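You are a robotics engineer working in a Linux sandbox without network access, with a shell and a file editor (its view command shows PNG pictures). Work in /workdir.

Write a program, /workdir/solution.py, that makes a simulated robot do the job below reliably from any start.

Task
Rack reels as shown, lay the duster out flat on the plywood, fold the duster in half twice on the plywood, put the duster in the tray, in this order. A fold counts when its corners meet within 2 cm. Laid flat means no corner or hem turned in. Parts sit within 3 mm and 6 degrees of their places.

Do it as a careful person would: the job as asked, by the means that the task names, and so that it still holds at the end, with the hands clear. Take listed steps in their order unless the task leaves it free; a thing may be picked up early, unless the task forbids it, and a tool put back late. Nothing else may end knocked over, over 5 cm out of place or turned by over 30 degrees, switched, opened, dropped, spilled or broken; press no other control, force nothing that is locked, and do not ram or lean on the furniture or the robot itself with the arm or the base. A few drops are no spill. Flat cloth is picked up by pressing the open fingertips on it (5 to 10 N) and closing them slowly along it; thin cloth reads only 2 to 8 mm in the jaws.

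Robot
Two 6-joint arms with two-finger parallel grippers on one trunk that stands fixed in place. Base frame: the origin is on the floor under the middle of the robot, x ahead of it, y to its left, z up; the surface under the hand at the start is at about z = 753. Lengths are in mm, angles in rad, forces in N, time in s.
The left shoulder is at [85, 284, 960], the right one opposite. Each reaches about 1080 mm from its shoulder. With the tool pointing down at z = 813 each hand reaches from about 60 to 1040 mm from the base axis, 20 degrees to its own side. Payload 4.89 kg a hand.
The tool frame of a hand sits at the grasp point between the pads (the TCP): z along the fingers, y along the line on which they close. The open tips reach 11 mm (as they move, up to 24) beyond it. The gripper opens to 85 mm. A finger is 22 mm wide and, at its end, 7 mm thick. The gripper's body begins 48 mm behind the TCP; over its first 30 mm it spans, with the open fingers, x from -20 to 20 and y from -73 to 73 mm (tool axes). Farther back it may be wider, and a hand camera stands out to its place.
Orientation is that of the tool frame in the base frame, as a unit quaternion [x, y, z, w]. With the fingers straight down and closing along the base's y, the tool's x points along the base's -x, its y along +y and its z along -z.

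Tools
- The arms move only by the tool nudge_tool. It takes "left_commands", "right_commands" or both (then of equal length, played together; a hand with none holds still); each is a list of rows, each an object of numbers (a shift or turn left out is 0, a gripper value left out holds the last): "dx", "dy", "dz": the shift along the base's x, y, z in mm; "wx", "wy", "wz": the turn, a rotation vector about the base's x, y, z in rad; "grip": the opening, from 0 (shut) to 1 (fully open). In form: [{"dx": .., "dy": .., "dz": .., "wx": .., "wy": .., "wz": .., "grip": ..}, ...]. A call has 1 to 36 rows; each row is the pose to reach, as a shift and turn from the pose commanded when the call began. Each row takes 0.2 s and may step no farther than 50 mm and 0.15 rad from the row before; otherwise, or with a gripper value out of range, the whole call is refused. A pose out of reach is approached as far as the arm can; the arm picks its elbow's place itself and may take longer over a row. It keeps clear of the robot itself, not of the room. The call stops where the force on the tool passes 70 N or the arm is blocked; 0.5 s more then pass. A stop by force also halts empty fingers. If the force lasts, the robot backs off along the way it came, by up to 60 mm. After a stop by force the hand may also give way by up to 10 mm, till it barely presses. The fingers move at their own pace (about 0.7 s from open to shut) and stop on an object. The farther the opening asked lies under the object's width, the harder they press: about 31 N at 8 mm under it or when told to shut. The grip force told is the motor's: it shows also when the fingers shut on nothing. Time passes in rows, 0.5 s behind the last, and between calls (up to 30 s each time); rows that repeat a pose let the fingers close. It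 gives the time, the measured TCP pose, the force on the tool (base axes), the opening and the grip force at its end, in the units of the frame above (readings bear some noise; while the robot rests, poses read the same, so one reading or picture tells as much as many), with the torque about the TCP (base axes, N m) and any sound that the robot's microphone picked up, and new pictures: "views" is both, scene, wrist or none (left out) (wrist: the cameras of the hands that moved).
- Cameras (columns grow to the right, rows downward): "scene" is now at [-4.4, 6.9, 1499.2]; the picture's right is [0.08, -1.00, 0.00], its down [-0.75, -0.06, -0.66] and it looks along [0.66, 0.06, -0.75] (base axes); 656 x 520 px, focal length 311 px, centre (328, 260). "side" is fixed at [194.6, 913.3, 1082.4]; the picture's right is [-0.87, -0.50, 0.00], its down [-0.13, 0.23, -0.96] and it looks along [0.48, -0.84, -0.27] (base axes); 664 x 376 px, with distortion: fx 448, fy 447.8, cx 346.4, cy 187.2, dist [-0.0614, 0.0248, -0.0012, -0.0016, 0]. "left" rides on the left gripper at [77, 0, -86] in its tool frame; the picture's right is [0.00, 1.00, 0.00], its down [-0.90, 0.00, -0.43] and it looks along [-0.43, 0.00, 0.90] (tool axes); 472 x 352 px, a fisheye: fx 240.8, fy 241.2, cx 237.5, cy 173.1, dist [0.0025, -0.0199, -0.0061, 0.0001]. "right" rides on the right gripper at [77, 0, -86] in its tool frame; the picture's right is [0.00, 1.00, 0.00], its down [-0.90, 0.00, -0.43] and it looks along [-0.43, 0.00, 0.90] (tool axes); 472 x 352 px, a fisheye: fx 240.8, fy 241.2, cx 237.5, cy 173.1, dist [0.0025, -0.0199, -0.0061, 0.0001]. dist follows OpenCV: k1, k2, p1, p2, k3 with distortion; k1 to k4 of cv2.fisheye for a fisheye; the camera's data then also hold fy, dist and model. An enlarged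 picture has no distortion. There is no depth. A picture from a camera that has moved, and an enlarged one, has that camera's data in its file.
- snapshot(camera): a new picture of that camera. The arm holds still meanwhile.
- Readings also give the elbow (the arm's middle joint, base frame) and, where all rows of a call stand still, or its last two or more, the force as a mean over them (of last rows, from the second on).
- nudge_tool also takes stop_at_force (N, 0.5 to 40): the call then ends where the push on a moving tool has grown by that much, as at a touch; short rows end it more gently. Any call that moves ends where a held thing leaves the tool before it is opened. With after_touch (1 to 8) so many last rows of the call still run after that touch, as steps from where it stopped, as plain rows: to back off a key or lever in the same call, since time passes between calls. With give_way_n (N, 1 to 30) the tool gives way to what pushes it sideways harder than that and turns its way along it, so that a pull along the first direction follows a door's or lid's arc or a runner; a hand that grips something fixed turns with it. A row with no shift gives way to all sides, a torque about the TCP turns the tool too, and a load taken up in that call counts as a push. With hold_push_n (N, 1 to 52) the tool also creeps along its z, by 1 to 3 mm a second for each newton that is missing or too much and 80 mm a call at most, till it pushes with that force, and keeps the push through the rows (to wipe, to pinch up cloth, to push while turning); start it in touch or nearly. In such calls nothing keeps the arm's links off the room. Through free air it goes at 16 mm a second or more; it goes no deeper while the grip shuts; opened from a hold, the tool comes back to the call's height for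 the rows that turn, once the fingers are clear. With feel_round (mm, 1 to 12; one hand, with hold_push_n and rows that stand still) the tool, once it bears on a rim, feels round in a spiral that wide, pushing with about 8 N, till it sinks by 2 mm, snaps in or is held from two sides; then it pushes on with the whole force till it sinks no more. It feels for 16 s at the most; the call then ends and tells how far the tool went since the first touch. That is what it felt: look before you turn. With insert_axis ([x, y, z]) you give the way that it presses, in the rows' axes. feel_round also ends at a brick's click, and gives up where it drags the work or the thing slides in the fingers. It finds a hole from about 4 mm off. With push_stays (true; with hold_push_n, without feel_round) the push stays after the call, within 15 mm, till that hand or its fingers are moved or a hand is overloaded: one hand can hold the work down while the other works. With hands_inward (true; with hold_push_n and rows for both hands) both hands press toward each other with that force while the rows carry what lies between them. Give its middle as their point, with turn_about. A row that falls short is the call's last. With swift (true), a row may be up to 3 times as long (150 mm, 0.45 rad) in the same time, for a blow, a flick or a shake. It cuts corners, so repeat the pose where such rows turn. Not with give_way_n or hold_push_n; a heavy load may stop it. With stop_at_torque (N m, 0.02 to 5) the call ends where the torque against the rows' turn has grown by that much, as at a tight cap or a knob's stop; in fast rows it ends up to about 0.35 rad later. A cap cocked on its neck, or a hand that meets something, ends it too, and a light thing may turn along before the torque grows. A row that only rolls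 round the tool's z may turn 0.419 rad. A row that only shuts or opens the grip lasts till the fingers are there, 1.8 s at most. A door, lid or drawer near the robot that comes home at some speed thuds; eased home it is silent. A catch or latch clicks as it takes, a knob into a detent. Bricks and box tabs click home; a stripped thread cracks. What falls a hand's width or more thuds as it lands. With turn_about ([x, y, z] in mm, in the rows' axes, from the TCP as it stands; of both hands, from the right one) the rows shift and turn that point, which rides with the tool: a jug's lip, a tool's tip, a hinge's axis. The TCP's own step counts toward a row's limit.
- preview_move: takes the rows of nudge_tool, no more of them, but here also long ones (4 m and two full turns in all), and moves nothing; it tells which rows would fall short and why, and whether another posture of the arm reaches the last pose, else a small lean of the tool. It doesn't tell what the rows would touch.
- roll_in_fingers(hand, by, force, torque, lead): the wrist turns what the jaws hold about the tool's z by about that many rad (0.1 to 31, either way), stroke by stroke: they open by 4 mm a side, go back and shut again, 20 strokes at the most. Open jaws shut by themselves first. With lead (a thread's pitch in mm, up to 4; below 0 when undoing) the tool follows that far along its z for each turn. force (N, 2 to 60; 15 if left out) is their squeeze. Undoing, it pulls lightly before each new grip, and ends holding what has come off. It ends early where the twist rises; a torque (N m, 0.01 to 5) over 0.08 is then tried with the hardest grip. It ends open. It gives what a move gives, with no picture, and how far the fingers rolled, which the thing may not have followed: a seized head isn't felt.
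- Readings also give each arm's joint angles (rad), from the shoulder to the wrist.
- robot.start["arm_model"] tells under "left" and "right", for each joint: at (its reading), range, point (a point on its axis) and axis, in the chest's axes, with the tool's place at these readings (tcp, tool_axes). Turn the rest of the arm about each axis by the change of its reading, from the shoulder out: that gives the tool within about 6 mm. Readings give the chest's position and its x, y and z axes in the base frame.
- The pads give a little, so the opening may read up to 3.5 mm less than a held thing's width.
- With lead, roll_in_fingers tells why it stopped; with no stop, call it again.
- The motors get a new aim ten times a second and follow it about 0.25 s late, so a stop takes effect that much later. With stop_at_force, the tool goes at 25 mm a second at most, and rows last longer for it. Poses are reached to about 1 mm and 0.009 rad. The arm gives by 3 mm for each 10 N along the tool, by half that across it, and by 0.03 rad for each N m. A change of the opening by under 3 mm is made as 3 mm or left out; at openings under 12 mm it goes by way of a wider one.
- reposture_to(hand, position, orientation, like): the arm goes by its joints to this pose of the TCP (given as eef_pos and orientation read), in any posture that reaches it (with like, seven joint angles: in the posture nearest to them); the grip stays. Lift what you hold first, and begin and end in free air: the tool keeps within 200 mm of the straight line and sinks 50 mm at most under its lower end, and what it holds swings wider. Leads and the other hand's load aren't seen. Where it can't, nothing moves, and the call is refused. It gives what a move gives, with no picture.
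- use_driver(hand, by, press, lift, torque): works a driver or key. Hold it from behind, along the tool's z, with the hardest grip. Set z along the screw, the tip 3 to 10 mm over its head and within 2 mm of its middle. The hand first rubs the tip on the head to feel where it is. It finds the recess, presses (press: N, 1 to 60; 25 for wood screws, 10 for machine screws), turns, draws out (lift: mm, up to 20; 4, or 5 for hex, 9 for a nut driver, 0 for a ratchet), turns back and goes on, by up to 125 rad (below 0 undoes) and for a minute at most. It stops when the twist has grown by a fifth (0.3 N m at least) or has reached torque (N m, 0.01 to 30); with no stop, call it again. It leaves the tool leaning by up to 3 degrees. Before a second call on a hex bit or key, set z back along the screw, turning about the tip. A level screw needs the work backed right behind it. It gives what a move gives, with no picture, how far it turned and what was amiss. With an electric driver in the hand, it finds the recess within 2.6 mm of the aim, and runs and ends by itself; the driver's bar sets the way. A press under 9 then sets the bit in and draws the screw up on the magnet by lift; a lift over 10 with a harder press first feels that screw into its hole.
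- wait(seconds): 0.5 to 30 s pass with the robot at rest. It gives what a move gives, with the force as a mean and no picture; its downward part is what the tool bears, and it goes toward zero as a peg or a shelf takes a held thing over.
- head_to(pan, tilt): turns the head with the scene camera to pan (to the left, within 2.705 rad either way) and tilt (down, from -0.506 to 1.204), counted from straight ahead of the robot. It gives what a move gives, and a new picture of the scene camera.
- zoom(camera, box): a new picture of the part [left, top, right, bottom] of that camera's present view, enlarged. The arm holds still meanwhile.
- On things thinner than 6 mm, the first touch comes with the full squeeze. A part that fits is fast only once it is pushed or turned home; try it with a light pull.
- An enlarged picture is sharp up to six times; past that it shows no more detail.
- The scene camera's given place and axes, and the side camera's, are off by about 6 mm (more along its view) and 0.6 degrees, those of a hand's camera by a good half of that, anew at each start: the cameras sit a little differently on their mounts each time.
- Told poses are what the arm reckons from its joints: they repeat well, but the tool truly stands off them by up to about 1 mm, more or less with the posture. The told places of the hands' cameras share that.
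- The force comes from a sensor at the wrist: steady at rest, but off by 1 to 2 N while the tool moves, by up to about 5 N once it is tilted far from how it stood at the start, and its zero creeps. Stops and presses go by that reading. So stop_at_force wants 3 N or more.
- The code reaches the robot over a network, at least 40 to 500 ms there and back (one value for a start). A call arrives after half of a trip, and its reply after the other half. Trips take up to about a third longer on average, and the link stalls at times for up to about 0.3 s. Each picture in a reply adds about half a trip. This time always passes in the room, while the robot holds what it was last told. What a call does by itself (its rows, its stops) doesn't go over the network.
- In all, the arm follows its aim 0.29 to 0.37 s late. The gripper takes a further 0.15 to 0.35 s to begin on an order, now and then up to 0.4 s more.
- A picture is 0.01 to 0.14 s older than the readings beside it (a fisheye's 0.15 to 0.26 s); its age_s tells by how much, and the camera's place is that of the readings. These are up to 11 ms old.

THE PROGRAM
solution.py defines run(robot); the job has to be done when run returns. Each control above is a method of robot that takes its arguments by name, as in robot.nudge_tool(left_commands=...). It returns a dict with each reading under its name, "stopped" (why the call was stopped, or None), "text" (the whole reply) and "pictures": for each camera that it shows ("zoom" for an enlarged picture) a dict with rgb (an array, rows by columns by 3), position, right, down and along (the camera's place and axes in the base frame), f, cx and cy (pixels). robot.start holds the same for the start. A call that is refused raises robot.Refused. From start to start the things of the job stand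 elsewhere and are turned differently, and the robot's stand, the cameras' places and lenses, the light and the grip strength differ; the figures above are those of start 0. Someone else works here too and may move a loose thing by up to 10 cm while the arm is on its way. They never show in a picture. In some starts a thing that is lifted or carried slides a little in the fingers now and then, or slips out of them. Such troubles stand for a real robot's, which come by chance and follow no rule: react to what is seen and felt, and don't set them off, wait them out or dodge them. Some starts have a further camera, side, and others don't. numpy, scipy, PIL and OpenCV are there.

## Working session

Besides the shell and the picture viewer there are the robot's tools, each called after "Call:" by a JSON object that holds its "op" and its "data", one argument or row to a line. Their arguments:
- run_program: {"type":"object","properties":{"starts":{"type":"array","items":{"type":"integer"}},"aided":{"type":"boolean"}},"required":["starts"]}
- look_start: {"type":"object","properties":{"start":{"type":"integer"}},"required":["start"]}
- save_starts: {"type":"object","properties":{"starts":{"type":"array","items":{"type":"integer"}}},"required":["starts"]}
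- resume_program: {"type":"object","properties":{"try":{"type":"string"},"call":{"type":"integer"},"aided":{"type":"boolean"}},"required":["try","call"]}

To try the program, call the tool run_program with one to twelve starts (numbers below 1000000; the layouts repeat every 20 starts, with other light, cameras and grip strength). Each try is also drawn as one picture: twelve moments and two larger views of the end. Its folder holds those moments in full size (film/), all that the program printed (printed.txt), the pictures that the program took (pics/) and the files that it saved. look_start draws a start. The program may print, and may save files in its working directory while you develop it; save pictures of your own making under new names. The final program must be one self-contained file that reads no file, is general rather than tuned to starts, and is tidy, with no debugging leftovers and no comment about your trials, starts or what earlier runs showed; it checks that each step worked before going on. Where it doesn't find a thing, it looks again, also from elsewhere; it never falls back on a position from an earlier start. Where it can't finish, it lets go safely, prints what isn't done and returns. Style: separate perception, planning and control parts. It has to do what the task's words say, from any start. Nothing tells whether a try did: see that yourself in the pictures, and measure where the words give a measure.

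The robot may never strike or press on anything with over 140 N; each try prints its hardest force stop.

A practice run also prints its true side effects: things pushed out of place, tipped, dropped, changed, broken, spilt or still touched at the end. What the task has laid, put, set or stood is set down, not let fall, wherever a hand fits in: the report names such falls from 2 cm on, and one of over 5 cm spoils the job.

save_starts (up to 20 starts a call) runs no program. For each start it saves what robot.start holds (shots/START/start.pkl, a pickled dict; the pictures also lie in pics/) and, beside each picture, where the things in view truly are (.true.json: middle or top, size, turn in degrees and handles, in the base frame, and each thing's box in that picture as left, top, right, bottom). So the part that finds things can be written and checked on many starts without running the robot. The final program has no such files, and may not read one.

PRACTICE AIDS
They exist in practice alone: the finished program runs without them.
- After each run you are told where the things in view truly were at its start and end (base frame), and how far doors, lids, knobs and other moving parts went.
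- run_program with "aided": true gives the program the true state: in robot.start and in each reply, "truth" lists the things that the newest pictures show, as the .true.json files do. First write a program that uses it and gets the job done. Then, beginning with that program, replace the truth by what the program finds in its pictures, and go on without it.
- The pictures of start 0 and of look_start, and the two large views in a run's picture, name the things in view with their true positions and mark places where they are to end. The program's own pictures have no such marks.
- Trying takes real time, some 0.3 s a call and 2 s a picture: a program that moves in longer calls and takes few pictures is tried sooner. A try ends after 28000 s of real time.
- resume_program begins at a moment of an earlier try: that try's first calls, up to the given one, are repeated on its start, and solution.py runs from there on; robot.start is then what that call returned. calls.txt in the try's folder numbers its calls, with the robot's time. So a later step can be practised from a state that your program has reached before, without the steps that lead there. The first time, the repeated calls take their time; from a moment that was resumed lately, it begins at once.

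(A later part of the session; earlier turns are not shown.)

```bash
cd /workdir; sed -n 420,900p solution.py
```

```text
        misfit = distance((red + blue) / 2, green) / 2.5 + abs(distance(red, blue) / PEG_PITCH - 2) / 0.12
        if misfit < 1.5:
            racks.append((misfit, Rack(places.mean(axis=0), bearing(red - blue), [])))
    if not racks:
        return None
    rack = min(racks, key=lambda entry: entry[0])[1]
    rack.levels = [max(level for place, level in pegs[c] if distance(place, rack.peg(c)) < 8) for c in range(3)]
    return rack


def on_rack(view, place, peg):
    """Whether what looks like a reel on the table is the disc or the stack of this peg."""
    pixel = view.project(at(place, TABLE_Z + REEL_HEIGHT))
    return any(distance(view.on_plane(pixel, UP * stack_top(level)), peg) < 12 for level in range(4))


def find_held_reel(view, colour, size, top, across):
    """The reel in the jaws, which close along `across`; it may have slid or tipped between them."""
    rim, inner = REEL_RADII[size] - RIM_INSET, REEL_RADII[size] - 2 * RIM_INSET
    along = np.cross(across, UP)
    level = ndimage.gaussian_filter(whiteness(view.rgb).astype(np.float32), 1.5)

    def placed(values):
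        normal = UP * np.cos(values[3]) + along * np.sin(values[3])
        return top + along * values[0] + across * values[1] + UP * values[2], normal

    def contrast(values):
        centre, normal = placed(values)
        pixels = view.project(circle_points(centre, [rim, rim - 3.2, HUB_RADIUS, 3.0], normal, 36))
        band, wire, hub, hole = ndimage.map_coordinates(level, [pixels[..., 1], pixels[..., 0]], order=1).mean(0)
        return band - wire + 0.5 * (hub - hole)

    trials = itertools.product(np.arange(-12, 12.1, 1.5), [-1.5, 0, 1.5], np.arange(-10, 6.1, 2),
                               np.arange(-0.3, 0.31, 0.1))
    values = np.array(max(trials, key=contrast), float)
    for radius, feature, reach in ((rim, rim_ridge, 3.0), (inner, rim_edge, 1.5), (inner, rim_edge, 1.0)):
        centre, normal = placed(values)
        pixels = view.project(trace_circle(view, centre, radius, feature, reach, normal))
        if len(pixels) < 20:
            return None

        def misses(trial):
            middle, face = placed(trial)
            return np.linalg.norm(view.on_plane(pixels, middle, face) - middle, axis=1) - radius

        values, left = refine(misses, values, [1, 1, 1, 0.03], 0.3)
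    centre, normal = placed(values)
    face, _, spokes, _ = read_face(view, centre, REEL_RADII[size], normal)
    circle = Circle(centre, rim, np.sum(np.abs(left) < 0.6) / 72)
    return Reel(colour, size, spokes, circle, normal) if circle.share > 0.5 and face == colour else None


# ======================================================================================
# Perception: duster, plywood and tray
# ======================================================================================

@dataclass
class Outline:
    """The duster as seen from above."""
    plan: PlanView
    mask: np.ndarray
    border: np.ndarray  # points a millimetre apart, anticlockwise

    @property
    def area(self):
        return float(self.mask.sum()) * self.plan.cell ** 2

    @property
    def middle(self):
        return self.plan.place(ndimage.center_of_mass(self.mask)[::-1])

    def corners(self):
        """The four outermost points of a squarish outline: near left, near right, far right, far left."""
        yaw = wrap(np.radians(cv2.minAreaRect(self.border.astype(np.float32))[2]), np.pi / 2)
        ways = heading(yaw + np.pi / 4 * np.array([3, 5, 7, 1])).T
        return self.border[(self.border @ ways.T).argmax(axis=0)]

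    def squared_corners(self):
        """The same four, taken where the straight sides meet, so that no one layer's corner decides."""
        corners, sides = self.corners(), []
        for start, end in zip(corners, np.roll(corners, -1, axis=0)):
            way = unit(end - start)
            along, off = (self.border - start) @ way, (self.border - start) @ left_of(way)
            on_side = (np.abs(along / distance(start, end) - 0.5) < 0.38) & (np.abs(off) < 25)
            slope, offset = np.polyfit(along[on_side], off[on_side], 1)
            sides.append((start + left_of(way) * offset, way + left_of(way) * slope))
        return np.array([crossing(sides[index - 1], sides[index]) for index in range(4)])

    def lies_within(self, middle, size, yaw=0.0):
        offsets = (self.border - middle) @ np.column_stack([heading(yaw), left_of(heading(yaw))])
        return bool(np.all(np.abs(offsets) < np.asarray(size) / 2))

    def has_shape(self, stage):
        """Whether the size fits the stage. A corner or hem turned in makes it less; ends that miss make it more."""
        limits = {FLAT: ((294, 324), (299, 322), (429, 452), (0.99, 1.09)),
                  HALVED: ((296, 330), (140, 159), (336, 360), (0.48, 0.535)),
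                  QUARTERED: ((134, 167), (136, 163), (198, 225), (0.23, 0.261)),
                  STOWED: ((126, 176), (126, 172), (192, 232), (0.21, 0.29))}[stage]
        corners = self.corners()
        sides = np.linalg.norm(corners - np.roll(corners, -1, axis=0), axis=1)
        diagonals = np.linalg.norm(corners[:2] - corners[2:], axis=1)
        measures = sides[::2], sides[1::2], diagonals, self.area / DUSTER_SIDE ** 2
        return all(np.all((low < value) & (value < high)) for value, (low, high) in zip(measures, limits))


@dataclass
class Corner:
    place: np.ndarray
    inward: np.ndarray  # along its diagonal
    doubt: float  # under 1 for a right angle between two straight, red hems


def yellowness(rgb):
    return np.log((rgb[..., 0] + rgb[..., 1]) / 2 + 8) - np.log(rgb[..., 2] + 8)


def redness(rgb):
    return np.log(rgb[..., 0] + 8) - np.log(rgb[..., 1] + 8)


def find_duster(view, centre, half, stage=HEAP, cell=1.0):
    """The outline of the largest yellow patch, taken to be as thick as the duster is at this stage; or None."""
    plan = PlanView(view, centre, half, PLYWOOD_Z + (5, 5, 11, 22, 22)[stage], cell)
    level, red = (ndimage.gaussian_filter(measure(plan.rgb), 0.8) for measure in (yellowness, redness))
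    core = ndimage.binary_opening((level > 0.62) & (level - 1.5 * red > 0.33) & (red > -0.1))
    core = largest_patch(closed(core, 9 / cell))
    if core.sum() * cell ** 2 < 8000:
        return None
    away = ndimage.distance_transform_edt(~ndimage.binary_fill_holes(core)) * cell
    ground = np.median(level[(away > 12) & (away < 30) & plan.seen])
    mask = (level > ground + 0.36 * (np.median(level[core]) - ground)) & (away < 15)
    mask = ndimage.binary_fill_holes(largest_patch(closed(ndimage.binary_opening(mask), 9 / cell)))
    contour = max(cv2.findContours(mask.astype(np.uint8), cv2.RETR_EXTERNAL, cv2.CHAIN_APPROX_NONE)[0], key=len)
    border = ndimage.gaussian_filter1d(plan.place(contour[:, 0]), 1.0, axis=0, mode="wrap")
    run = np.concatenate([[0], np.cumsum(np.linalg.norm(np.diff(border, axis=0), axis=1))])
    border = np.column_stack([np.interp(np.arange(run[-1]), run, border[:, axis]) for axis in (0, 1)])
    return Outline(plan, mask, border if cv2.contourArea(border.astype(np.float32), True) > 0 else border[::-1])


def find_corners(outline):
    """The points of the outline, first those that look most like a corner of the cloth itself."""
    border, red = outline.border, redness(outline.plan.rgb)
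    red = red - np.median(red[outline.mask])
    ahead, behind = np.roll(border, -20, axis=0) - border, border - np.roll(border, 20, axis=0)
    bend = wrap(np.arctan2(ahead[:, 1], ahead[:, 0]) - np.arctan2(behind[:, 1], behind[:, 0]))
    corners = []
    for index in np.nonzero((bend > 0.7) & (bend >= ndimage.maximum_filter1d(bend, 31, mode="wrap")))[0]:
        hems, crooked, tints, lengths = [], [], [], []
        for sense in (1, -1):
            points = border[(index + sense * np.arange(4, 110)) % len(border)]
            middle, way = points[:24].mean(axis=0), unit(points[16:24].mean(axis=0) - points[:8].mean(axis=0))
            off = np.abs((points - middle) @ left_of(way))
            inside = points[:24, None] + np.outer(np.arange(1, 8), left_of(way) * sense)
            hems.append((middle, way))
            crooked.append(off[:24].max())
            lengths.append(np.argmax(np.append(off > 1.5 + np.arange(len(off)) * 0.08, True)))
            tints.append(np.median(outline.plan.read(red, inside).max(axis=1)))
        (_, one), (_, other) = hems
        opening = np.arccos(np.clip(one @ other, -1, 1))
        options = [Corner(border[index], unit(ahead[index] - behind[index]), 2.0 + abs(bend[index] - 2.3))]
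        if 0.9 < opening < 2.2:
            place = crossing(*hems)
            doubt = (abs(opening - np.pi / 2) / 0.6 + max(crooked) / 5 + distance(place, border[index]) / 10
                     + max(0.12 - min(tints), 0) / 0.1 + max(140 - sum(lengths), 0) / 100)
            options.append(Corner(place, unit(one + other), doubt))
        corners.append(min(options, key=lambda corner: corner.doubt))
    return sorted(corners, key=lambda corner: corner.doubt)


def find_plywood(view, centre, half):
    """The middle of the bright board that lies square to the robot, or None."""
    plan = PlanView(view, centre, half, PLYWOOD_Z, 2.0)
    level = np.log(plan.rgb[..., :2].mean(axis=-1) + 8)
    both_seen = ndimage.binary_erosion(plan.seen, iterations=4)
    sides = []
    for axis, (across, along) in enumerate((PLYWOOD_SIZE, PLYWOOD_SIZE[::-1])):
        rise = np.clip(np.roll(level, -3, axis) - np.roll(level, 3, axis), -0.3, 0.3) * both_seen
        rise = ndimage.uniform_filter1d(rise, int(along / plan.cell), 1 - axis, mode="constant")
        reach = int(across / plan.cell / 2)
        sides += [np.roll(rise, reach, axis), -np.roll(rise, -reach, axis)]
    places = plan.peaks(ndimage.gaussian_filter(np.sum(sides, axis=0), 2.0), 0.4, 50)
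    return places[0] if len(places) else None


def find_tray(view, centre, half, cell=1.5):
    """The middle and the yaw of the blue tray, or None."""
    plan = PlanView(view, centre, half, TRAY_RIM_Z, cell)
    for patch in find_patches(plan, ndimage.binary_opening(tint(plan.rgb, 2) > 0.18, iterations=2)):
        if np.abs(patch.sides - TRAY_SIDE).max() < 30:
            return patch.middle, wrap(patch.yaw, np.pi / 2)
    return None


# ======================================================================================
# Planning: hand poses
# ======================================================================================

SIDES = {"left": 1, "right": -1}
OPEN = 85.0
CAMERA_AHEAD, CAMERA_BEHIND = 77.0, 86.0  # a hand camera's place along the tool's x and -z
TRAVEL_Z = 895.0  # at this height the fingers and a reel in them pass over the pegs


@dataclass
class Pose:
    """Where a hand is to be; a gap of None leaves the fingers as they are."""
    position: np.ndarray
    rotation: Rotation
    gap: float = None

    def shifted(self, shift):
        return Pose(self.position + shift, self.rotation, self.gap)

    def raised_to(self, z):
        return Pose(at(self.position, z), self.rotation, self.gap)

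    def with_gap(self, gap):
        return Pose(self.position, self.rotation, gap)


def facing_down(yaw):
    """Fingers straight down. At yaw 0 they close along y and the camera is on the robot's side."""
    return Rotation.from_rotvec(UP * yaw) * Rotation.from_quat([0, 1, 0, 0])


def tip_reach(gap):
    """How far the fingertips stand beyond the TCP; they swing on links 57 mm long."""
    return np.sqrt(57.0 ** 2 - max(gap / 2 - 6.3, 0) ** 2) - 33.0


def within_reach(hand, position):
    """The nearest place at that height where the hand can point straight down."""
    foot = np.array([60.0, 420.0 * SIDES[hand]])  # where the arm's upright axis stands
    reach = 100 + np.sqrt(805.0 ** 2 - (position[2] - 718) ** 2)
    return at(foot + unit(position[:2] - foot) * min(distance(position, foot), reach), position[2])


def viewing_pose(hand, target, yaw, height, slant=0.25):
    """The pose whose camera, `height` over the table, has the target a little ahead of it."""
    place = np.asarray(target[:2]) + heading(yaw) * (CAMERA_AHEAD - slant * height)
    return Pose(within_reach(hand, at(place, TABLE_Z + height - CAMERA_BEHIND)), facing_down(yaw))


def resting_pose(hand):
    """Out of the other arm's way and out of the cameras' view."""
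    return Pose(np.array([450.0, 480.0 * SIDES[hand], 1080.0]), facing_down(0), OPEN)


def clearance(tips, yaw, gap, posts):
    """The least room between a downright hand and upright posts (x, y, radius, height of the top)."""
    parts = np.array([  # middle and half size ahead, half size across, underside above the tips
        [0, 11, gap / 2 + 9, 0], [0, 19, gap / 2 + 28, 25], [0, 22, 73, 62], [-CAMERA_AHEAD, 24, 24, 85]])
    posts = np.reshape(posts, (-1, 1, 4))
    offset = posts[..., :2] - tips[:2]
    ahead = np.maximum(np.abs(offset @ heading(yaw) - parts[:, 0]) - parts[:, 1], 0)
    across = np.maximum(np.abs(offset @ left_of(heading(yaw))) - parts[:, 2], 0)
    beside, above = np.hypot(ahead, across) - posts[..., 2], tips[2] + parts[:, 3] - posts[..., 3]
    room = np.where((beside > 0) & (above > 0), np.hypot(beside, above), np.maximum(beside, above))
    return room.min(initial=1000.0)


def rack_posts(rack):
    """The rack's pegs and what is stacked on them, as posts."""
    pegs = [(*rack.peg(colour), 4.0, PEG_TOP_Z) for colour in range(3)]
    return pegs + [(*rack.peg(colour), REEL_RADII[level], stack_top(level + 1))
                   for colour in range(3) for level in range(rack.levels[colour])]


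def reel_posts(reels):
    return [(*reel.top[:2], reel.radius, reel.top[2]) for reel in reels]


def finger_posts(grasp):
    """The places where the open fingertips come down, as low posts."""
    reach = grasp.rotation.apply([0, grasp.gap / 2 + 4, 0])
    return [(*(grasp.position + reach * side)[:2], 6.0, grasp.position[2] - 12) for side in (1, -1)]


def grip_depth(size):
    """How far the fingertips reach down a reel's side; a deeper grip on a large one puts the peg in the palm."""
    return 9.5 if size == 0 else 13.0


def plan_reel_grasp(reel, posts):
    """The yaw and the pose, still open, that take a reel with most room and the camera on the robot's side."""
    gap = 2 * reel.radius + 18
    tips = reel.top - UP * grip_depth(reel.size)
    yaw = max(np.arange(-1.5, 1.51, 0.05),
              key=lambda y: min(clearance(tips, y, gap, posts), 16) - abs(y) - 14 * max(abs(y) - 0.7, 0))
    return yaw, Pose(tips + UP * tip_reach(2 * reel.radius), facing_down(yaw), gap)


def plan_fallen_grasp(patch, size, posts):
    """The pose that takes a fallen reel, across its round if there is room, and the lean to set it down at."""
    radius = REEL_RADII[size]
    gap = 2 * radius + 24
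    tips = at(patch.centre, TABLE_Z + radius - 8)
    across = patch.yaw + np.pi / 2 * np.abs(patch.sides - 2 * (radius - RIM_INSET)).argmax()
    yaw = max(np.arange(-1.55, 1.56, 0.05),
              key=lambda y: min(clearance(tips, y, gap, posts), 8) - 5 * abs(wrap(y - across, np.pi)))
    grasp = Pose(tips + UP * tip_reach(2 * radius), facing_down(yaw), gap)
    return grasp, 0.87 if patch.sides.min() < REEL_HEIGHT + 2 else 0.0


def crowds_a_peg(reel, rack):
    return any(distance(reel.top, rack.peg(colour)) < reel.radius + 42 for colour in range(3))


def free_place(spots, reels, rack):
    """The place with most room among the spots where reels have stood."""
    low, high = np.min(spots, axis=0), np.max(spots, axis=0)
    places = [low + (high - low) * shares for shares in itertools.product(np.linspace(0.1, 0.9, 17), repeat=2)]

    def worth(place):
        room = [distance(place, reel.top) - reel.radius for reel in reels]
        room += [distance(place, rack.peg(colour)) - 70 for colour in range(3)]
        return min(*room, 70) - 0.1 * distance(place, (low + high) / 2)

    return max(places, key=worth)


def plan_reel_seat(hand, held, peg, axis):
    """The pose that has the held reel level on its place on a peg, with its spokes square to the rack."""
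    level = Rotation.from_rotvec(np.cross(held.normal, UP))
    turn = Rotation.from_rotvec(UP * wrap(axis - held.spokes, np.pi / 2)) * level
    return Pose(at(peg, stack_top(held.size + 1)) + turn.apply(hand.position - held.top), turn * hand.rotation)


# ======================================================================================
# Planning: the duster
# ======================================================================================

@dataclass
class Pinch:
    """A hold on an edge of the cloth. One fingertip presses on it, and the other sweeps the edge in."""
    tip: np.ndarray  # where the inner fingertip comes down and stays
    inward: np.ndarray
    side: int  # the sign of the tool's y along `inward`
    span: float = 38.0  # the opening at first
    bite: tuple = (1.5, 9.0)  # the openings that tell of a good hold
    scoop: float = 0.0  # how far the outer fingertip keeps below the inner one, to get under several layers

    def pose(self, gap, lean=0.0, shift=0.0):
        """The hand at this opening, with its inner fingertip shifted; a positive lean takes the wrist outward."""
        along = at(self.inward * np.sin(lean), -np.cos(lean))
        across = at(self.inward * np.cos(lean), np.sin(lean))
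        axes = np.column_stack([np.cross(across * self.side, along), across * self.side, along])
        return Pose(self.tip + shift - along * tip_reach(gap) - across * gap / 2, Rotation.from_matrix(axes))

    def lean(self, gap):
        return np.arcsin(min(self.scoop / gap, 0.52))

    def closed_to(self, gap):
        return self.pose(gap, self.lean(gap)).with_gap(gap)

    def closing(self):
        """The rows of a slow closing that ends with the full squeeze."""
        last = 0.8 * self.bite[1]
        gaps = np.linspace(self.span, last, int((self.span - last) / 3.5) + 1)[1:]
        track = [self.closed_to(gap).with_gap(gap if gap > 12 else 0.0) for gap in gaps]
        return track + [track[-1].with_gap(0.0)] * 2

    def opening(self, gap, lean=0.0):
        """The rows that open the jaws away from the inner fingertip and draw them off the cloth."""
        track = [self.pose(wider, lean).with_gap(wider) for wider in gap + np.arange(5, 26, 5)]
        return track + [track[-1].shifted(at(-self.inward * out, up)) for out, up in ((5, 10), (10, 25), (15, 55))]

    def path(self, gap, waypoints):
        """Poses for waypoints of the inner fingertip, each given as a shift inward, a shift upward and a lean."""
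        return [self.pose(gap, lean, at(self.inward * inward, up)) for inward, up, lean in waypoints]

    def arch(self, gap, goal, lean=-0.6, height=100.0):
        """The path that takes the held edge over the cloth until the inner fingertip is at `goal`."""
        return [self.pose(gap, self.lean(gap) * (1 - share) + lean * share,
                          (goal - self.tip) * (1 - np.cos(np.pi * share)) / 2 + UP * height * np.sin(np.pi * share))
                for share in np.linspace(0, 1, 9)[1:]]


@dataclass
class Spread:
    """Two holds to hang the cloth up by."""
    pinches: dict
    sense: float  # which way along x the cloth is trailed out
    sure: bool  # whether these are two neighbouring corners
    cost: float


def corner_pinch(corner, hand, sense):
    """The hold on a corner that closes along the hem that leads to the other hand."""
    along, across = (heading(bearing(corner.inward) + way * sense * SIDES[hand] * np.pi / 4) for way in (1, -1))
    return Pinch(at(corner.place + along * 30 + across * 19, PLYWOOD_Z + 3), along, -SIDES[hand])


def end_pinch(end, hand):
    """The hold on any point of the outline."""
    return Pinch(at(end.place + end.inward * 40, PLYWOOD_Z + 6), end.inward, -SIDES[hand], 46.0, (1.5, 18.0))


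def hand_yaw(pinch):
    return bearing(-left_of(pinch.inward * pinch.side))


def can_reach(hand, pinch):
    return abs(hand_yaw(pinch)) < 2 and distance(within_reach(hand, pinch.tip + UP * 140), pinch.tip) < 1


def has_room(pinch, board, rack):
    """Whether both fingertips come down on the plywood, and the hand keeps clear of the rack."""
    tips = np.array([pinch.tip[:2], pinch.tip[:2] - pinch.inward * pinch.span])
    room = clearance(at(tips.mean(axis=0), PLYWOOD_Z), hand_yaw(pinch), pinch.span, rack_posts(rack))
    return room > 0 and np.all(np.abs(tips - board) < max(PLYWOOD_SIZE) / 2)


def plan_spreads(outline, board, rack):
    """The ways to hang the cloth up by two points of its outline, best first."""
    spreads = []
    for pair in itertools.combinations(find_corners(outline), 2):
        right, left = sorted(pair, key=lambda corner: corner.place[1])
        chord, length = unit(left.place - right.place), distance(left.place, right.place)
        sense = np.sign((outline.middle - left.place) @ left_of(chord))
        pinches = {hand: corner_pinch(end, hand, sense) if end.doubt < 1.5 else end_pinch(end, hand)
                   for hand, end in (("left", left), ("right", right))}
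        if (distance(pinches["left"].tip, pinches["right"].tip) > 180 and chord[1] > 0.3
                and all(can_reach(hand, pinch) and has_room(pinch, board, rack) for hand, pinch in pinches.items())):
            sure = max(left.doubt, right.doubt) < 1.5 and length < DUSTER_SIDE + 20
            turn = max(abs(hand_yaw(pinch)) for pinch in pinches.values())
            cost = left.doubt + right.doubt + 0.2 * turn - 0.4 * sense + abs(length - 290) / 80
            spreads.append(Spread(pinches, sense, sure, cost))
    return sorted(spreads, key=lambda spread: (not spread.sure, spread.cost))


def folding_place(board, rack):
    """The place on the plywood where both arms have most room to fold."""
    beside_rack = min(rack.peg(colour)[1] for colour in range(3)) - 240
    return board + np.clip([650.0, min(beside_rack, -10.0)] - board, [-35, -25], [35, 25])


def spread_holds(middle, sense, apart):
    """The two holds, `apart` from each other, as they are when the cloth lies flat round `middle`."""
    return {hand: Pinch(at(middle + [sense * 135, side * apart / 2], PLYWOOD_Z + 6), np.array([0.0, -side]), -side)
            for hand, side in SIDES.items()}


def spread_path(hand, hold, gap, sense, limits):
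    """The hand's poses while the cloth is hung up (the first two) and trailed out to the flat hold.

    The hand keeps between the `limits` along x, and leans ahead where it has to reach far.
    """
    path = []
    for back, up in ((170, 322), (375, 296), (345, 268), (270, 248), (180, 175), (90, 85), (30, 24), (0, 0)):
        pose = hold.pose(gap, shift=np.array([np.clip(hold.tip[0] - sense * back, *limits) - hold.tip[0], 0, up]))
        lean = distance(pose.position, within_reach(hand, pose.position)) / 200
        path.append(Pose(pose.position, Rotation.from_rotvec([0, -lean, 0]) * pose.rotation))
    return path


def plan_loosening(outline, board, rack, count):
    """A hold for one hand on a cloth that two hands cannot take; each count gives another."""
    pinches = [pinch for pinch in (end_pinch(end, "left") for end in find_corners(outline))
               if has_room(pinch, board, rack)]
    pinches = pinches or [end_pinch(Corner(outline.middle - [0, 17], np.array([0.0, 1.0]), np.inf), "left")]
    pinch = pinches[count % len(pinches)]
    pinch = min((replace(pinch, side=side) for side in (1, -1)), key=lambda option: abs(hand_yaw(option)))
    return "left" if pinch.tip[1] > 0 else "right", pinch


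def trailing_path(hand, rotation, board):
    """The path on which one hand hangs the cloth up and trails it out across the plywood."""
    return [Pose(within_reach(hand, at(board + np.array([130, 100 * SIDES[hand]]) * share, PLYWOOD_Z + up)), rotation)
            for share, up in ((-1, 470), (-0.95, 400), (0, 190), (0.9, 60), (1, 40))]


def plan_first_fold(corners):
    """For each hand, the hold by a far corner and the place by the near corner that it is taken to.

    The upper layer is laid a little to the right, since it takes the shorter way round the second fold.
    """
    near_left, near_right, far_right, far_left = corners
    inward = unit(near_left + near_right - far_left - far_right)
    plan = {}
    for hand, far, near in (("left", far_left, near_left), ("right", far_right, near_right)):
```

```bash
cd /workdir && sed -n 900,1250p solution.py
```

```text
    for hand, far, near in (("left", far_left, near_left), ("right", far_right, near_right)):
        to_middle = left_of(inward) * SIDES[hand]
        pinch = Pinch(at(far + to_middle * 20 + inward * 30, PLYWOOD_Z + 3), inward, SIDES[hand])
        plan[hand] = pinch, at(near + to_middle * 24 - inward * 21 + left_of(inward) * 5.5, PLYWOOD_Z + 13)
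    return plan


def plan_second_fold(corners):
    """For the nearer hand, the hold on the left edge and the place by the right edge that it is taken to."""
    near_left, near_right, far_right, far_left = corners
    inward = unit(near_right + far_right - near_left - far_left)
    start, end = (near + (far - near) * 0.46 for near, far in ((near_left, far_left), (near_right, far_right)))
    pinch = Pinch(at(start + inward * 30, PLYWOOD_Z + 6), inward, -1, bite=(5.0, 13.0), scoop=7.0)
    hand = "left" if corners[:, 1].mean() > 0 else "right"
    return {hand: (pinch, at(end - inward * 33.5 - left_of(inward) * 4.5, PLYWOOD_Z + 23))}


def packet_pinch(corners, lowest, misses):
    """The hold that clamps all four corners of the folded duster; after each miss it takes a deeper bite.

    The bite counts from the lowest layer's corner, which the layers above it may overhang.
    """
    _, loose_end, _, folded_end = corners
    inward = unit(folded_end - loose_end)
    depth = 42 + np.clip((lowest - loose_end) @ inward, 0, 12) + 3 * min(misses, 3)
    four_layers = (7.35 if misses < 2 else 5.0, 20.0)
    return Pinch(at(loose_end + inward * depth, PLYWOOD_Z + 14), inward, 1, depth + 14.0, four_layers, 14.0)


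def hold_in_tray(pinch, tray, yaw):
    """The same hold as it is when the folded duster lies in the tray, with room for the outer finger."""
    inward = heading(yaw + np.pi / 4)
    return replace(pinch, tip=at(tray - inward * 66, TRAY_FLOOR_Z + 30), inward=inward)


PACKET_LIFT = ((10, 50, 0.5), (50, 130, 0.0), (100, 230, 0.0))
PACKET_LANDING = ((160, 214, 0.0), (160, 154, 0.0), (115, 110, 0.0), (52, 54, 0.0), (8, 14, 0.0), (0, 0, 0.0))


# ======================================================================================
# Control
# ======================================================================================

WIDE_BOX = [90, 5, 385, 250]  # the part of a hand camera's picture that the fingers leave free
CLOSE_BOX = [110, 0, 365, 215]  # the part that shows what lies straight under the camera
NEAR_BOX = [142, 90, 332, 280]  # the part that shows the jaws and what lies under them
ROWS_PER_CALL = 36


class Trouble(Exception):
    """A step did not work; the job looks again and makes another attempt."""


def persist(action):
    """Do something that can be repeated without harm, in up to three attempts."""
    for _ in range(2):
        try:
            return action()
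        except Trouble as trouble:
            print(f"Setback: {trouble}.")
    return action()


class Arms:
    """Moves the hands through poses and keeps the newest readings."""

    def __init__(self, robot):
        self.robot = robot
        self.reading = robot.start
        self.mend = {hand: np.zeros(6) for hand in SIDES}
        self.gains = {hand: np.ones(3) for hand in SIDES}

    def pose(self, hand):
        return Pose(np.array(self.reading[hand + "_eef_pos"], float),
                    Rotation.from_quat(self.reading[hand + "_orientation"]))

    def gap(self, hand):
        return self.reading[hand + "_finger_gap"]

    def look(self, hand, box=WIDE_BOX):
        picture = self.robot.zoom(camera=hand, box=box)["pictures"]["zoom"]
        return View({**picture, "rgb": picture["rgb"] * self.gains[hand]}, self.mend[hand])

    def look_round(self, pan):
        return View(self.robot.head_to(pan=pan, tilt=0.8)["pictures"]["scene"])

    def play(self, tracks, **options):
        """Run one pose a row for each hand; tell why the robot stopped early, or None."""
        origins = {hand: self.pose(hand) for hand in tracks}
        count = max(map(len, tracks.values()))
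        for first in range(0, count, ROWS_PER_CALL):
            commands = {}
            for hand, track in tracks.items():
                poses = (track + track[-1:] * (count - len(track)))[first:first + ROWS_PER_CALL]
                commands[hand + "_commands"] = [self.row(origins[hand], pose) for pose in poses]
                origins[hand] = poses[-1]
            try:
                self.reading = self.robot.nudge_tool(views="none", **commands, **options)
            except self.robot.Refused as refusal:
                raise Trouble(f"a move was refused: {refusal}") from refusal
            if self.reading["stopped"]:
                break
        return self.reading["stopped"]

    @staticmethod
    def row(origin, pose):
        turn = (pose.rotation * origin.rotation.inv()).as_rotvec()
        row = dict(zip(("dx", "dy", "dz", "wx", "wy", "wz"), map(float, [*(pose.position - origin.position), *turn])))
        if pose.gap is not None:
            row["grip"] = float(np.clip(pose.gap / OPEN, 0, 1))
        return row

    def tracks(self, paths, step):
        """Cut the hands' paths into rows, so that the hands pass their waypoints together."""
        tracks = {hand: [self.pose(hand)] for hand in paths}
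        for goals in zip(*paths.values()):
            legs = [(track, track[-1], goal, goal.position - track[-1].position,
                     (goal.rotation * track[-1].rotation.inv()).as_rotvec())
                    for track, goal in zip(tracks.values(), goals)]
            count = max(int(max(np.linalg.norm(shift) / step, np.linalg.norm(turn) / 0.14)) + 1
                        for *_, shift, turn in legs)
            for track, start, goal, shift, turn in legs:
                track += [Pose(start.position + shift * share, Rotation.from_rotvec(turn * share) * start.rotation,
                               goal.gap) for share in np.arange(1, count + 1) / count]
        return {hand: track[1:] for hand, track in tracks.items()}

    def move(self, step=48.0, rest=0, **paths):
        """Move through free air, and stand still for `rest` rows at the end."""
        tracks = {hand: track + track[-1:] * rest for hand, track in self.tracks(paths, step).items()}
        stopped = self.play(tracks)
        if stopped:
            raise Trouble(f"a move was cut short: {stopped}")
        for hand, path in paths.items():
            if np.linalg.norm(self.pose(hand).position - path[-1].position) > 12:
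                raise Trouble(f"the {hand} hand did not reach its place")

    def feel(self, force, **goals):
        """Move slowly to the goals or to the first touch; tell whether there was one."""
        return bool(self.play(self.tracks({hand: [goal] for hand, goal in goals.items()}, 10.0), stop_at_force=force))

    def set_gap(self, **gaps):
        self.play({hand: [self.pose(hand).with_gap(gap)] for hand, gap in gaps.items()})

    def rise(self, hand, z):
        """Go straight up to height z, unless the hand is there already."""
        if self.pose(hand).position[2] < z - 3:
            self.move(**{hand: [self.pose(hand).raised_to(z)]})

    def travel(self, rest=0, **goals):
        """Lift both empty hands clear, then take each to its goal or else to its resting pose."""
        paths = {}
        for hand in SIDES:
            pose = self.pose(hand)
            paths[hand] = [pose.raised_to(max(pose.position[2], TRAVEL_Z)), goals.get(hand) or resting_pose(hand)]
        self.move(rest=rest, **paths)

    def take_up(self, pinches):
        """Press the open fingertips on the cloth and close them along it."""
        opened = {hand: pinch.closed_to(pinch.span) for hand, pinch in pinches.items()}
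        self.travel(**{hand: pose.raised_to(TRAVEL_Z) for hand, pose in opened.items()})
        self.move(step=30, **{hand: [pose.shifted(UP * 14)] for hand, pose in opened.items()})
        for _ in range(4):
            self.play({hand: [self.pose(hand)] * 7 for hand in pinches}, hold_push_n=7)
            if all(self.reading[hand + "_force"][2] > 4.5 for hand in pinches):
                break
        heights = {hand: UP * (self.pose(hand).position - pose.position) for hand, pose in opened.items()}
        self.play({hand: [pose.shifted(heights[hand]) for pose in pinch.closing()]
                   for hand, pinch in pinches.items()}, hold_push_n=7)
        if not all(pinch.bite[0] < self.gap(hand) < pinch.bite[1] for hand, pinch in pinches.items()):
            self.play({hand: [pinch.closed_to(gap).shifted(heights[hand] + UP * 3)
                              for gap in np.linspace(12, pinch.span, 12)] for hand, pinch in pinches.items()})
            raise Trouble("the fingers did not take up the cloth as planned")


# ======================================================================================
# The job: racking the reels
# ======================================================================================

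ATTEMPTS = 40
SURVEY = (((0, 0), 0), ((0, 0), 0.7), ((100, 0), -0.5), ((-120, 0), 0), ((0, -220), 0), ((0, 160), 0),
          ((-100, -350), -0.5), ((100, -350), 0))  # shifts and yaws of the views, tried in turn


class GiveUp(Exception):
    """A step cannot be finished."""


class Racking:
    """Stacks the reels on their pegs with the left hand: first the large, then the medium, then the small."""

    def __init__(self, arms):
        self.arms = arms
        self.area = arms.pose("left").position[:2] + [60.0, 0.0]
        self.reels = {}  # the loose reels, by colour and size
        self.spots = []  # where reels have stood
        self.met = []  # where the fingers have met something since their last hold, as posts
        self.rack = None
        self.home = None  # where the reel in the jaws can be set down
        self.unchecked = None  # the reel that was taken last, until it has been seen on its peg

    def run(self):
        self.arms.gains["left"] = colour_gains(persist(lambda: self.view_from(self.area, 0.0, 420)))
        setback = "the reels did not stay on the rack"
        for _ in range(ATTEMPTS):
            try:
                self.put_back()
                self.survey()
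                crowding = [key for key, reel in self.reels.items() if crowds_a_peg(reel, self.rack)]
                if self.missing():
                    self.set_aside(*self.find_fallen())
                elif crowding:
                    self.set_aside(self.aim(crowding[0])[1])
                elif self.wanted() or self.unchecked:
                    self.rack_all()
                else:
                    return
            except Trouble as trouble:
                print(f"Setback: {trouble}.")
                setback = trouble
        raise GiveUp(setback)

    def wanted(self):
        """The reels that are not yet on the rack, in the order in which they are to go on it."""
        return [(colour, size) for size in range(3) for colour in (2, 1, 0) if self.rack.levels[colour] <= size]

    def missing(self):
        return [key for key in self.wanted() if key not in self.reels]

    def rack_all(self):
        if not self.arms.mend["left"].any():
            self.calibrate_camera()
        if self.unchecked and self.rack.levels[self.unchecked.colour] > self.unchecked.size:
            self.square_up(self.unchecked)
        while self.wanted():
            reel, yaw = self.pick(self.wanted()[0])
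            self.place(reel, yaw)
            self.square_up(reel)
        self.area = self.rack.middle

    def view_from(self, target, yaw, height, slant=0.25):
        self.arms.rise("left", TRAVEL_Z)
        gap = None if self.home else OPEN
        self.arms.move(left=[viewing_pose("left", target, yaw, height, slant).with_gap(gap)], rest=2)
        return self.arms.look("left")

    def note_reels(self, view, centre, half):
        """Take down the loose reels that a view shows."""
        found = {(reel.colour, reel.size): reel for reel in reversed(find_reels(view, centre, half))
                 if not (self.rack and on_rack(view, reel.top, self.rack.peg(reel.colour)))}
        self.reels.update(found)
        return found

    def survey(self):
        """Find the rack and the reels that are still loose, looking from further places as needed."""
        self.reels, fresh = {}, False
        for shift, yaw in SURVEY:
            target = self.area + shift
            view = self.view_from(target, yaw, 420)
            rack = find_rack(view, target, 400)
            if rack and fresh:
                self.rack.levels = list(map(max, rack.levels, self.rack.levels))
            elif rack:
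                self.rack, fresh = rack, True
            self.note_reels(view, target, 400)
            if fresh and not self.missing():
                break
        if self.rack is None:
            raise GiveUp("the rack was not found")
        self.reels = {key: reel for key, reel in self.reels.items() if key in self.wanted()}
        places = [reel.top[:2] for reel in self.reels.values()]
        self.area = np.mean(places + [self.rack.middle], axis=0)
        self.spots += places

    def calibrate_camera(self):
        """Learn how the hand camera sits on its mount by looking at the reels from several sides."""
        sightings = []
        for yaw, height in ((0.0, 420), (1.0, 330), (0.0, 250), (-1.0, 330)):
            view = self.view_from(self.area, yaw, height)
            sightings += [(view, key, reel.rim, reel.radius - RIM_INSET)
                          for key, reel in self.note_reels(view, self.area, 330).items()]
        sightings = [s for s in sightings if distance(s[2].centre, self.reels[s[1]].top) < 25]
        if sightings:
            self.arms.mend["left"] = calibrate(sightings)
        view = View(view.picture, self.arms.mend["left"])
        self.rack = find_rack(view, self.area, 400) or self.rack
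        self.note_reels(view, self.area, 330)

    def obstacles(self, key):
        """What the hand has to keep clear of when it takes this reel, as posts."""
        return rack_posts(self.rack) + reel_posts(reel for k, reel in self.reels.items() if k != key) + self.met

    def plan_grasp(self, key):
        return plan_reel_grasp(self.reels[key], self.obstacles(key))

    def aim(self, key):
        """Take a last look at a reel from right above it; give the yaw and the pose that take it."""
        for _ in range(3):
            expected = self.reels[key].top
            self.arms.rise("left", TRAVEL_Z)
            self.arms.move(left=[self.plan_grasp(key)[1].raised_to(TRAVEL_Z)], rest=2)
            if key not in self.note_reels(self.arms.look("left"), expected, 170):
                raise Trouble(f"the {reel_name(*key)} is no longer where it was")
            if distance(self.reels[key].top, expected) < 12:
                break
        return self.plan_grasp(key)

    def reach_down(self, grasp, leeway):
        """Lower the open fingers round a reel; if they are stopped too high, the next grasp avoids the place."""
        if self.arms.feel(6, left=grasp) and self.arms.pose("left").position[2] > grasp.position[2] + leeway:
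            self.met += finger_posts(grasp)
            raise Trouble("the fingers met something on their way down to a reel")
        self.met = []

    def pick(self, key):
        yaw, grasp = self.aim(key)
        arms, reel = self.arms, self.reels[key]
        arms.move(left=[grasp.raised_to(TRAVEL_Z - 15), grasp.shifted(UP * (grip_depth(reel.size) + 8))], step=35)
        self.reach_down(grasp, 0)
        arms.set_gap(left=0.0)
        if not -4.5 < arms.gap("left") - 2 * reel.radius < 2.5:
            arms.set_gap(left=grasp.gap)
            raise Trouble(f"the jaws did not close on the {reel_name(*key)}")
        self.home, self.unchecked = grasp, self.reels.pop(key)
        return reel, yaw

    def place(self, reel, yaw):
        """Bring the held reel over its peg, look at both, and thread it on."""
        arms, name = self.arms, reel_name(reel.colour, reel.size)
        for attempt in range(4):
            facing = wrap(yaw + self.rack.axis - reel.spokes, np.pi / 2)
            hover = Pose(at(self.rack.peg(reel.colour) + heading(facing) * 20, TRAVEL_Z + 10), facing_down(facing))
            arms.move(left=[arms.pose("left").raised_to(TRAVEL_Z), hover], step=40, rest=2)
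            view, hand = arms.look("left", NEAR_BOX), arms.pose("left")
            top = hand.position + UP * (grip_depth(reel.size) - tip_reach(2 * reel.radius))
            held = find_held_reel(view, reel.colour, reel.size, top, at(left_of(heading(facing)), 0))
            if held is None or not self.holds(reel.size):
                raise Trouble(f"the {name} does not sit in the jaws")
            peg = read_peg(view, self.rack.peg(reel.colour), reel.colour, [reel.size], reach=6.0)
            if peg is None:
                self.find_rack_again()
                if self.rack.levels[reel.colour] != reel.size:
                    raise Trouble(f"the peg is not ready for the {name}")
            elif self.thread(plan_reel_seat(hand, held, peg[0], self.rack.axis), reel.size, attempt > 0):
                self.rack.levels[reel.colour] += 1
                return self.release(reel)
        raise Trouble(f"the {name} did not go onto its peg")

    def square_up(self, reel):
        """Look at the reel that was just racked, and turn it on its peg if its spokes are not square."""
        arms, top = self.arms, at(self.rack.peg(reel.colour), stack_top(reel.size + 1))
        if distance(arms.pose("left").position, top) > 15:
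```

```bash
cd /workdir && sed -n 1250,1569p solution.py
```

```text
        if distance(arms.pose("left").position, top) > 15:
            over = Pose(at(top, TRAVEL_Z + 10), facing_down(wrap(self.rack.axis, np.pi / 2)), 2 * reel.radius + 11)
            arms.move(left=[over], rest=2)
        for _ in range(3):
            above = arms.pose("left")
            seated = read_reel(arms.look("left", NEAR_BOX), top, reel.size, 4.0)
            if seated is None or seated.colour != reel.colour:
                raise Trouble(f"the {reel_name(reel.colour, reel.size)} is not to be seen on its peg")
            turn = wrap(self.rack.axis - seated.spokes, np.pi / 2)
            if abs(turn) < 0.07:
                break
            grasp = Pose(seated.top + UP * (tip_reach(2 * reel.radius) - grip_depth(reel.size)), above.rotation)
            arms.move(step=25, left=[grasp.raised_to(TRAVEL_Z), grasp.shifted(UP * 20)])
            arms.feel(6, left=grasp)
            arms.set_gap(left=0.0)
            arms.move(left=[Pose(grasp.position, Rotation.from_rotvec(UP * turn) * grasp.rotation)], rest=1)
            self.release(reel)
        self.unchecked = None

    def release(self, reel):
        self.arms.set_gap(left=2 * reel.radius + 11)
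        self.home = None
        self.arms.move(left=[self.arms.pose("left").raised_to(TRAVEL_Z + 10)], rest=2)

    def find_rack_again(self):
        for yaw in (0.0, 0.7, -0.7):
            target = (self.area + self.rack.middle) / 2
            rack = find_rack(self.view_from(target, yaw, 380), self.rack.middle, 300)
            if rack:
                self.rack = rack
                return
        raise Trouble("the rack is not to be seen")

    def thread(self, seat, size, search):
        """Lower the held reel over the peg to its seat; with `search`, feel for the peg if it is missed."""
        arms = self.arms
        run = PEG_TOP_Z - stack_top(size)
        arms.move(left=[seat.shifted(UP * (run + 14)), seat.shifted(UP * (run + 5))], step=25)
        arms.feel(7, left=seat.shifted(-UP * 3))
        if search and self.holds(size) and arms.pose("left").position[2] > seat.position[2] + run - 8:
            arms.play({"left": [arms.pose("left")] * 2}, hold_push_n=5, feel_round=5)
            arms.feel(7, left=arms.pose("left").raised_to(seat.position[2] - 3))
        if not self.holds(size):
            raise Trouble("a reel slipped out of the jaws over its peg")
        return arms.pose("left").position[2] < seat.position[2] + 6

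    def holds(self, size):
        return self.arms.gap("left") > 2 * REEL_RADII[size] - 5

    def known_wire(self, colour):
        """What has this colour and is accounted for, as posts."""
        radii = (DISC_RADIUS, *REEL_RADII)[:self.rack.levels[colour] + 1]
        return ([(*self.rack.peg(colour), radius, stack_top(level)) for level, radius in enumerate(radii)]
                + reel_posts(reel for reel in self.reels.values() if reel.colour == colour))

    def find_fallen(self):
        """The grasp for a missing reel that lies on its side or leans on something, and the lean to set it down."""
        for target, yaw in itertools.product((self.rack.middle, np.mean(self.spots + [self.area], axis=0)), (0.0, 0.7)):
            view = self.view_from(target, yaw, 400, 0.1)
            for colour, size in self.missing():
                known = self.known_wire(colour)
                for patch in find_wire(view, target, 300, colour, known):
                    if distance(within_reach("left", at(patch.centre, TRAVEL_Z)), patch.centre) > 1:
                        continue
                    above = self.view_from(patch.centre, 0.0, 280, 0.1)
                    for close in find_wire(above, patch.centre, 70, colour, known):
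                        if distance(close.centre, patch.centre) < 15:
                            return plan_fallen_grasp(close, size, self.obstacles((colour, size)))
        raise GiveUp("not found: " + ", ".join(reel_name(*key) for key in self.missing()))

    def set_aside(self, grasp, lean=0.0):
        """Take a reel that has fallen, and stand it on a free place of the table."""
        arms = self.arms
        arms.move(left=[grasp.raised_to(TRAVEL_Z)], rest=1)
        self.reach_down(grasp, 12)
        arms.set_gap(left=0.0)
        place = free_place(self.spots + [self.area], self.reels.values(), self.rack)
        rotation = facing_down(1.2) * Rotation.from_rotvec([0, lean, 0]) if lean else grasp.rotation
        self.home = Pose(at(place, TABLE_Z + 22), rotation, grasp.gap)
        self.put_back()

    def put_back(self):
        """Set a reel that is still in the jaws down on the table, and lift the hand clear."""
        arms, place = self.arms, self.home
        self.home = None
        if place:
            arms.set_gap(left=0.0)
            if arms.gap("left") > 20:
                arms.rise("left", TRAVEL_Z)
                over = place.with_gap(None)
                arms.move(left=[over.raised_to(TRAVEL_Z), over.shifted(UP * 45)])
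                arms.feel(5, left=over.shifted(-UP * 8))
            arms.set_gap(left=place.gap)  # jaws that lost their reel may have shut on a peg
        arms.rise("left", TRAVEL_Z)


# ======================================================================================
# The job: spreading, folding and stowing the duster
# ======================================================================================

class Folding:
    """Takes the duster from a heap to the tray, and judges by its outline how far each step got."""

    def __init__(self, arms, rack):
        self.arms, self.rack = arms, rack
        self.stage = HEAP
        self.outline = self.place = self.board = self.tray = None
        self.lowest = None  # the corner that the second fold covers
        self.spreads = 0
        self.misses = 0  # attempts in a row in which the fingers took no hold

    def run(self):
        persist(self.find_things)
        for _ in range(ATTEMPTS):
            try:
                (self.spread, self.fold_first, self.fold_second, self.stow)[self.stage]()
            except Trouble as trouble:
                print(f"Setback: {trouble}.")
                persist(self.let_go)
            self.judge(persist(self.view_duster))
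            if self.stage == STOWED:
                return
        raise GiveUp("the duster did not take the shape asked for")

    def view_from(self, hand, target, height, slant=0.25, box=WIDE_BOX):
        self.arms.travel(rest=2, **{hand: viewing_pose(hand, target, 0.0, height, slant).with_gap(OPEN)})
        return self.arms.look(hand, box)

    def overviews(self):
        self.arms.travel()
        yield from map(self.arms.look_round, (0.0, 0.4, -0.4))
        for (hand, side), ahead in itertools.product(SIDES.items(), (520, 720)):
            yield self.view_from(hand, [ahead, 180 * side], 450)

    def search(self, name, finder):
        """What the finder makes of the first overview in which it finds anything."""
        for view in self.overviews():
            found = finder(view)
            if found is not None:
                return found
        raise GiveUp(f"the {name} was not found")

    def search_duster(self):
        return self.search("duster", lambda view: find_duster(view, [650, 0], 650, cell=3.0)).middle

    def find_things(self):
        self.place = self.search_duster()
        view = self.view_duster()
        self.board = find_plywood(view, self.place, 420)
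        if self.board is None:
            self.board = self.search("plywood", lambda overview: find_plywood(overview, self.place, 420))
        self.judge(view)

    def view_duster(self):
        """A view from above the duster, wherever it is now."""
        for _ in range(4):
            in_tray = self.tray is not None and distance(self.place, self.tray[0]) < TRAY_SIDE / 2
            view = self.view_from("right" if in_tray else "left", self.place, 430)
            outline, expected = find_duster(view, self.place, 330), self.place
            self.place = outline.middle if outline else self.search_duster()
            if outline and distance(self.place, expected) < 50:
                return view
        raise GiveUp("the duster is not to be seen from above")

    def judge(self, view):
        """Take down the furthest stage that the duster can have reached and that its outline bears out."""
        for stage in range(self.stage + 1, HEAP, -1):
            outline = find_duster(view, self.place, 330, stage)
            if outline and outline.has_shape(stage) and self.is_in_place(view, outline, stage):
                self.stage, self.outline = stage, outline
                return
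        self.stage = HEAP

    def is_in_place(self, view, outline, stage):
        if stage == STOWED:
            tray = find_tray(view, self.place, 300) or self.tray
            return tray is not None and outline.lies_within(tray[0], TRAY_SIDE, tray[1])
        if stage == self.stage:
            return True
        room_to_fold = stage != FLAT or outline.middle[0] > folding_place(self.board, self.rack)[0] - 22
        return room_to_fold and outline.lies_within(self.board, np.add(PLYWOOD_SIZE, 10))

    def take_up(self, pinches):
        self.misses += 1
        self.arms.take_up(pinches)
        self.misses = 0

    def spread(self):
        """Hang the duster up by two corners, or else by two other ends, and trail it out on the plywood."""
        arms = self.arms
        view = self.view_duster() if self.spreads else self.view_from("left", self.place, 330, 0.12, CLOSE_BOX)
        outline = find_duster(view, self.place, 330)
        if outline is None:
            raise Trouble("the duster has gone")
        plans = plan_spreads(outline, self.board, self.rack)
        self.spreads += 1
        if self.misses >= len(plans) or (self.spreads % 5 == 0 and outline.area < 0.95 * DUSTER_SIDE ** 2):
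            return self.loosen(outline)
        plan = plans[self.misses]
        self.take_up(plan.pinches)
        self.place = folding_place(self.board, self.rack)
        if plan.sense < 0:
            self.place[0] = self.board[0] - (50 if plan.sure else 15)
        lifted = {hand: [arms.pose(hand).shifted(UP * 70)] if plan.sure else [] for hand in SIDES}
        holds, paths = self.plan_trailing(plan, 266.0 if plan.sure else self.stretch(plan))
        arms.move(step=25, rest=3, **{hand: lifted[hand] + paths[hand][:2] for hand in SIDES})
        arms.move(step=20, **{hand: paths[hand][2:] for hand in SIDES})
        arms.play({hand: hold.opening(arms.gap(hand)) for hand, hold in holds.items()})

    def plan_trailing(self, plan, apart):
        """The holds and the paths that lay the duster down; one that may slip is kept over the plywood."""
        holds = spread_holds(self.place, plan.sense, apart)
        limits = (0, np.inf) if plan.sure else (self.board[0] - 185, self.board[0] + 185)
        return holds, {hand: spread_path(hand, hold, self.arms.gap(hand), plan.sense, limits)
                       for hand, hold in holds.items()}

    def stretch(self, plan):
        """Hang the duster up and draw the hands apart until it is taut; tell how far apart they are to stay."""
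        arms = self.arms
        slack = min(distance(*(pinch.tip for pinch in plan.pinches.values())) - 5, 300)
        arms.move(step=25, rest=2, **{hand: [arms.pose(hand).shifted(UP * 70), path[0]]
                                      for hand, path in self.plan_trailing(plan, slack)[1].items()})
        arms.feel(3, **{hand: path[0] for hand, path in self.plan_trailing(plan, 340)[1].items()})
        return max(distance(arms.pose("left").position, arms.pose("right").position) - 25, slack)

    def loosen(self, outline):
        """Hang the duster up by one end and trail it out, so that other corners come free."""
        hand, pinch = plan_loosening(outline, self.board, self.rack, self.spreads)
        if not can_reach(hand, pinch):
            raise Trouble("the duster is out of reach")
        self.take_up({hand: pinch})
        self.trail_out(hand)

    def trail_out(self, hand):
        arms, held = self.arms, self.arms.pose(hand)
        upright = facing_down(bearing(-left_of(held.rotation.apply([0, 1, 0]))))
        path = trailing_path(hand, upright, self.board)
        arms.move(step=30, rest=3, **{hand: [Pose(within_reach(hand, at(held.position, 1100)), upright), path[0]]})
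        arms.move(step=20, **{hand: path[1:]})
        arms.set_gap(**{hand: 45.0})
        self.place = self.board

    def fold_first(self):
        self.fold(plan_first_fold(self.outline.corners()))

    def fold_second(self):
        self.lowest = self.outline.corners()[1]
        self.fold(plan_second_fold(self.outline.squared_corners()))

    def fold(self, plan):
        arms = self.arms
        self.take_up({hand: pinch for hand, (pinch, _) in plan.items()})
        arms.move(step=28, **{hand: pinch.arch(arms.gap(hand), goal) for hand, (pinch, goal) in plan.items()})
        arms.set_gap(**{hand: arms.gap(hand) + 21 for hand in plan})
        arms.move(step=30, **{hand: [arms.pose(hand).shifted(at(pinch.inward * 42, 35))]
                              for hand, (pinch, _) in plan.items()})
        self.place = self.place + np.mean([goal - pinch.tip for pinch, goal in plan.values()], axis=0)[:2] * 0.31

    def stow(self):
        """Carry the folded duster by its four corners and lay it down in the tray."""
        arms = self.arms
        rough = self.tray or self.search("tray", lambda view: find_tray(view, self.board, 700, 3.0))
        self.tray = find_tray(self.view_from("right", rough[0], 400), rough[0], 300)
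        if self.tray is None:
            raise Trouble("the tray is not where it was seen")
        pinch = packet_pinch(self.outline.corners(), self.lowest, self.misses)
        self.take_up({"right": pinch})
        gap = arms.gap("right")
        approach = hold_in_tray(pinch, *self.tray).path(gap, PACKET_LANDING[:1])
        arms.move(step=25, rest=2, right=pinch.path(gap, PACKET_LIFT) + approach)
        seen = find_tray(View(arms.robot.snapshot(camera="right")["pictures"]["right"]), self.tray[0], 300)
        if seen and distance(seen[0], self.tray[0]) > 20:
            self.tray = seen
        hold = hold_in_tray(pinch, *self.tray)
        arms.move(step=20, right=hold.path(gap, PACKET_LANDING))
        arms.play({"right": hold.opening(gap)})
        self.place = self.tray[0]

    def let_go(self):
        """Lay down what the hands still hold, and open them."""
        arms = self.arms
        holding = [hand for hand in SIDES if 1.5 < arms.gap(hand) < 20]
        aloft = [hand for hand in holding if arms.pose(hand).position[2] > PLYWOOD_Z + 70]
        if len(aloft) == 1:
            arms.travel(**{aloft[0]: arms.pose(aloft[0])})
            self.trail_out(aloft[0])
        elif aloft:
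            shift = at(self.board - np.mean([arms.pose(hand).position[:2] for hand in aloft], axis=0), 0)
            arms.feel(8, **{hand: arms.pose(hand).shifted(shift).raised_to(PLYWOOD_Z + 40) for hand in aloft})
        arms.set_gap(**{hand: max(arms.gap(hand), 40.0) for hand in SIDES})


# ======================================================================================
# The job as a whole
# ======================================================================================

STEPS = ("rack the reels", "lay the duster out flat", "fold it once", "fold it again", "put it in the tray")


def attempt(action):
    """Do one step of clearing up; if it fails, the next one is still tried."""
    try:
        persist(action)
    except Trouble as trouble:
        print(f"While clearing up: {trouble}.")


def run(robot):
    arms = Arms(robot)
    racking, folding = Racking(arms), None
    try:
        persist(lambda: arms.travel(left=arms.pose("left")))
        racking.run()
        folding = Folding(arms, racking.rack)
        folding.run()
        print("The reels are racked, and the duster lies folded in the tray.")
    except (GiveUp, Trouble, robot.Refused) as reason:
        print(f"Not done: {', '.join(STEPS[folding.stage + 1 if folding else 0:])} ({reason}).")
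        attempt(folding.let_go if folding else racking.put_back)
    attempt(arms.travel)
```

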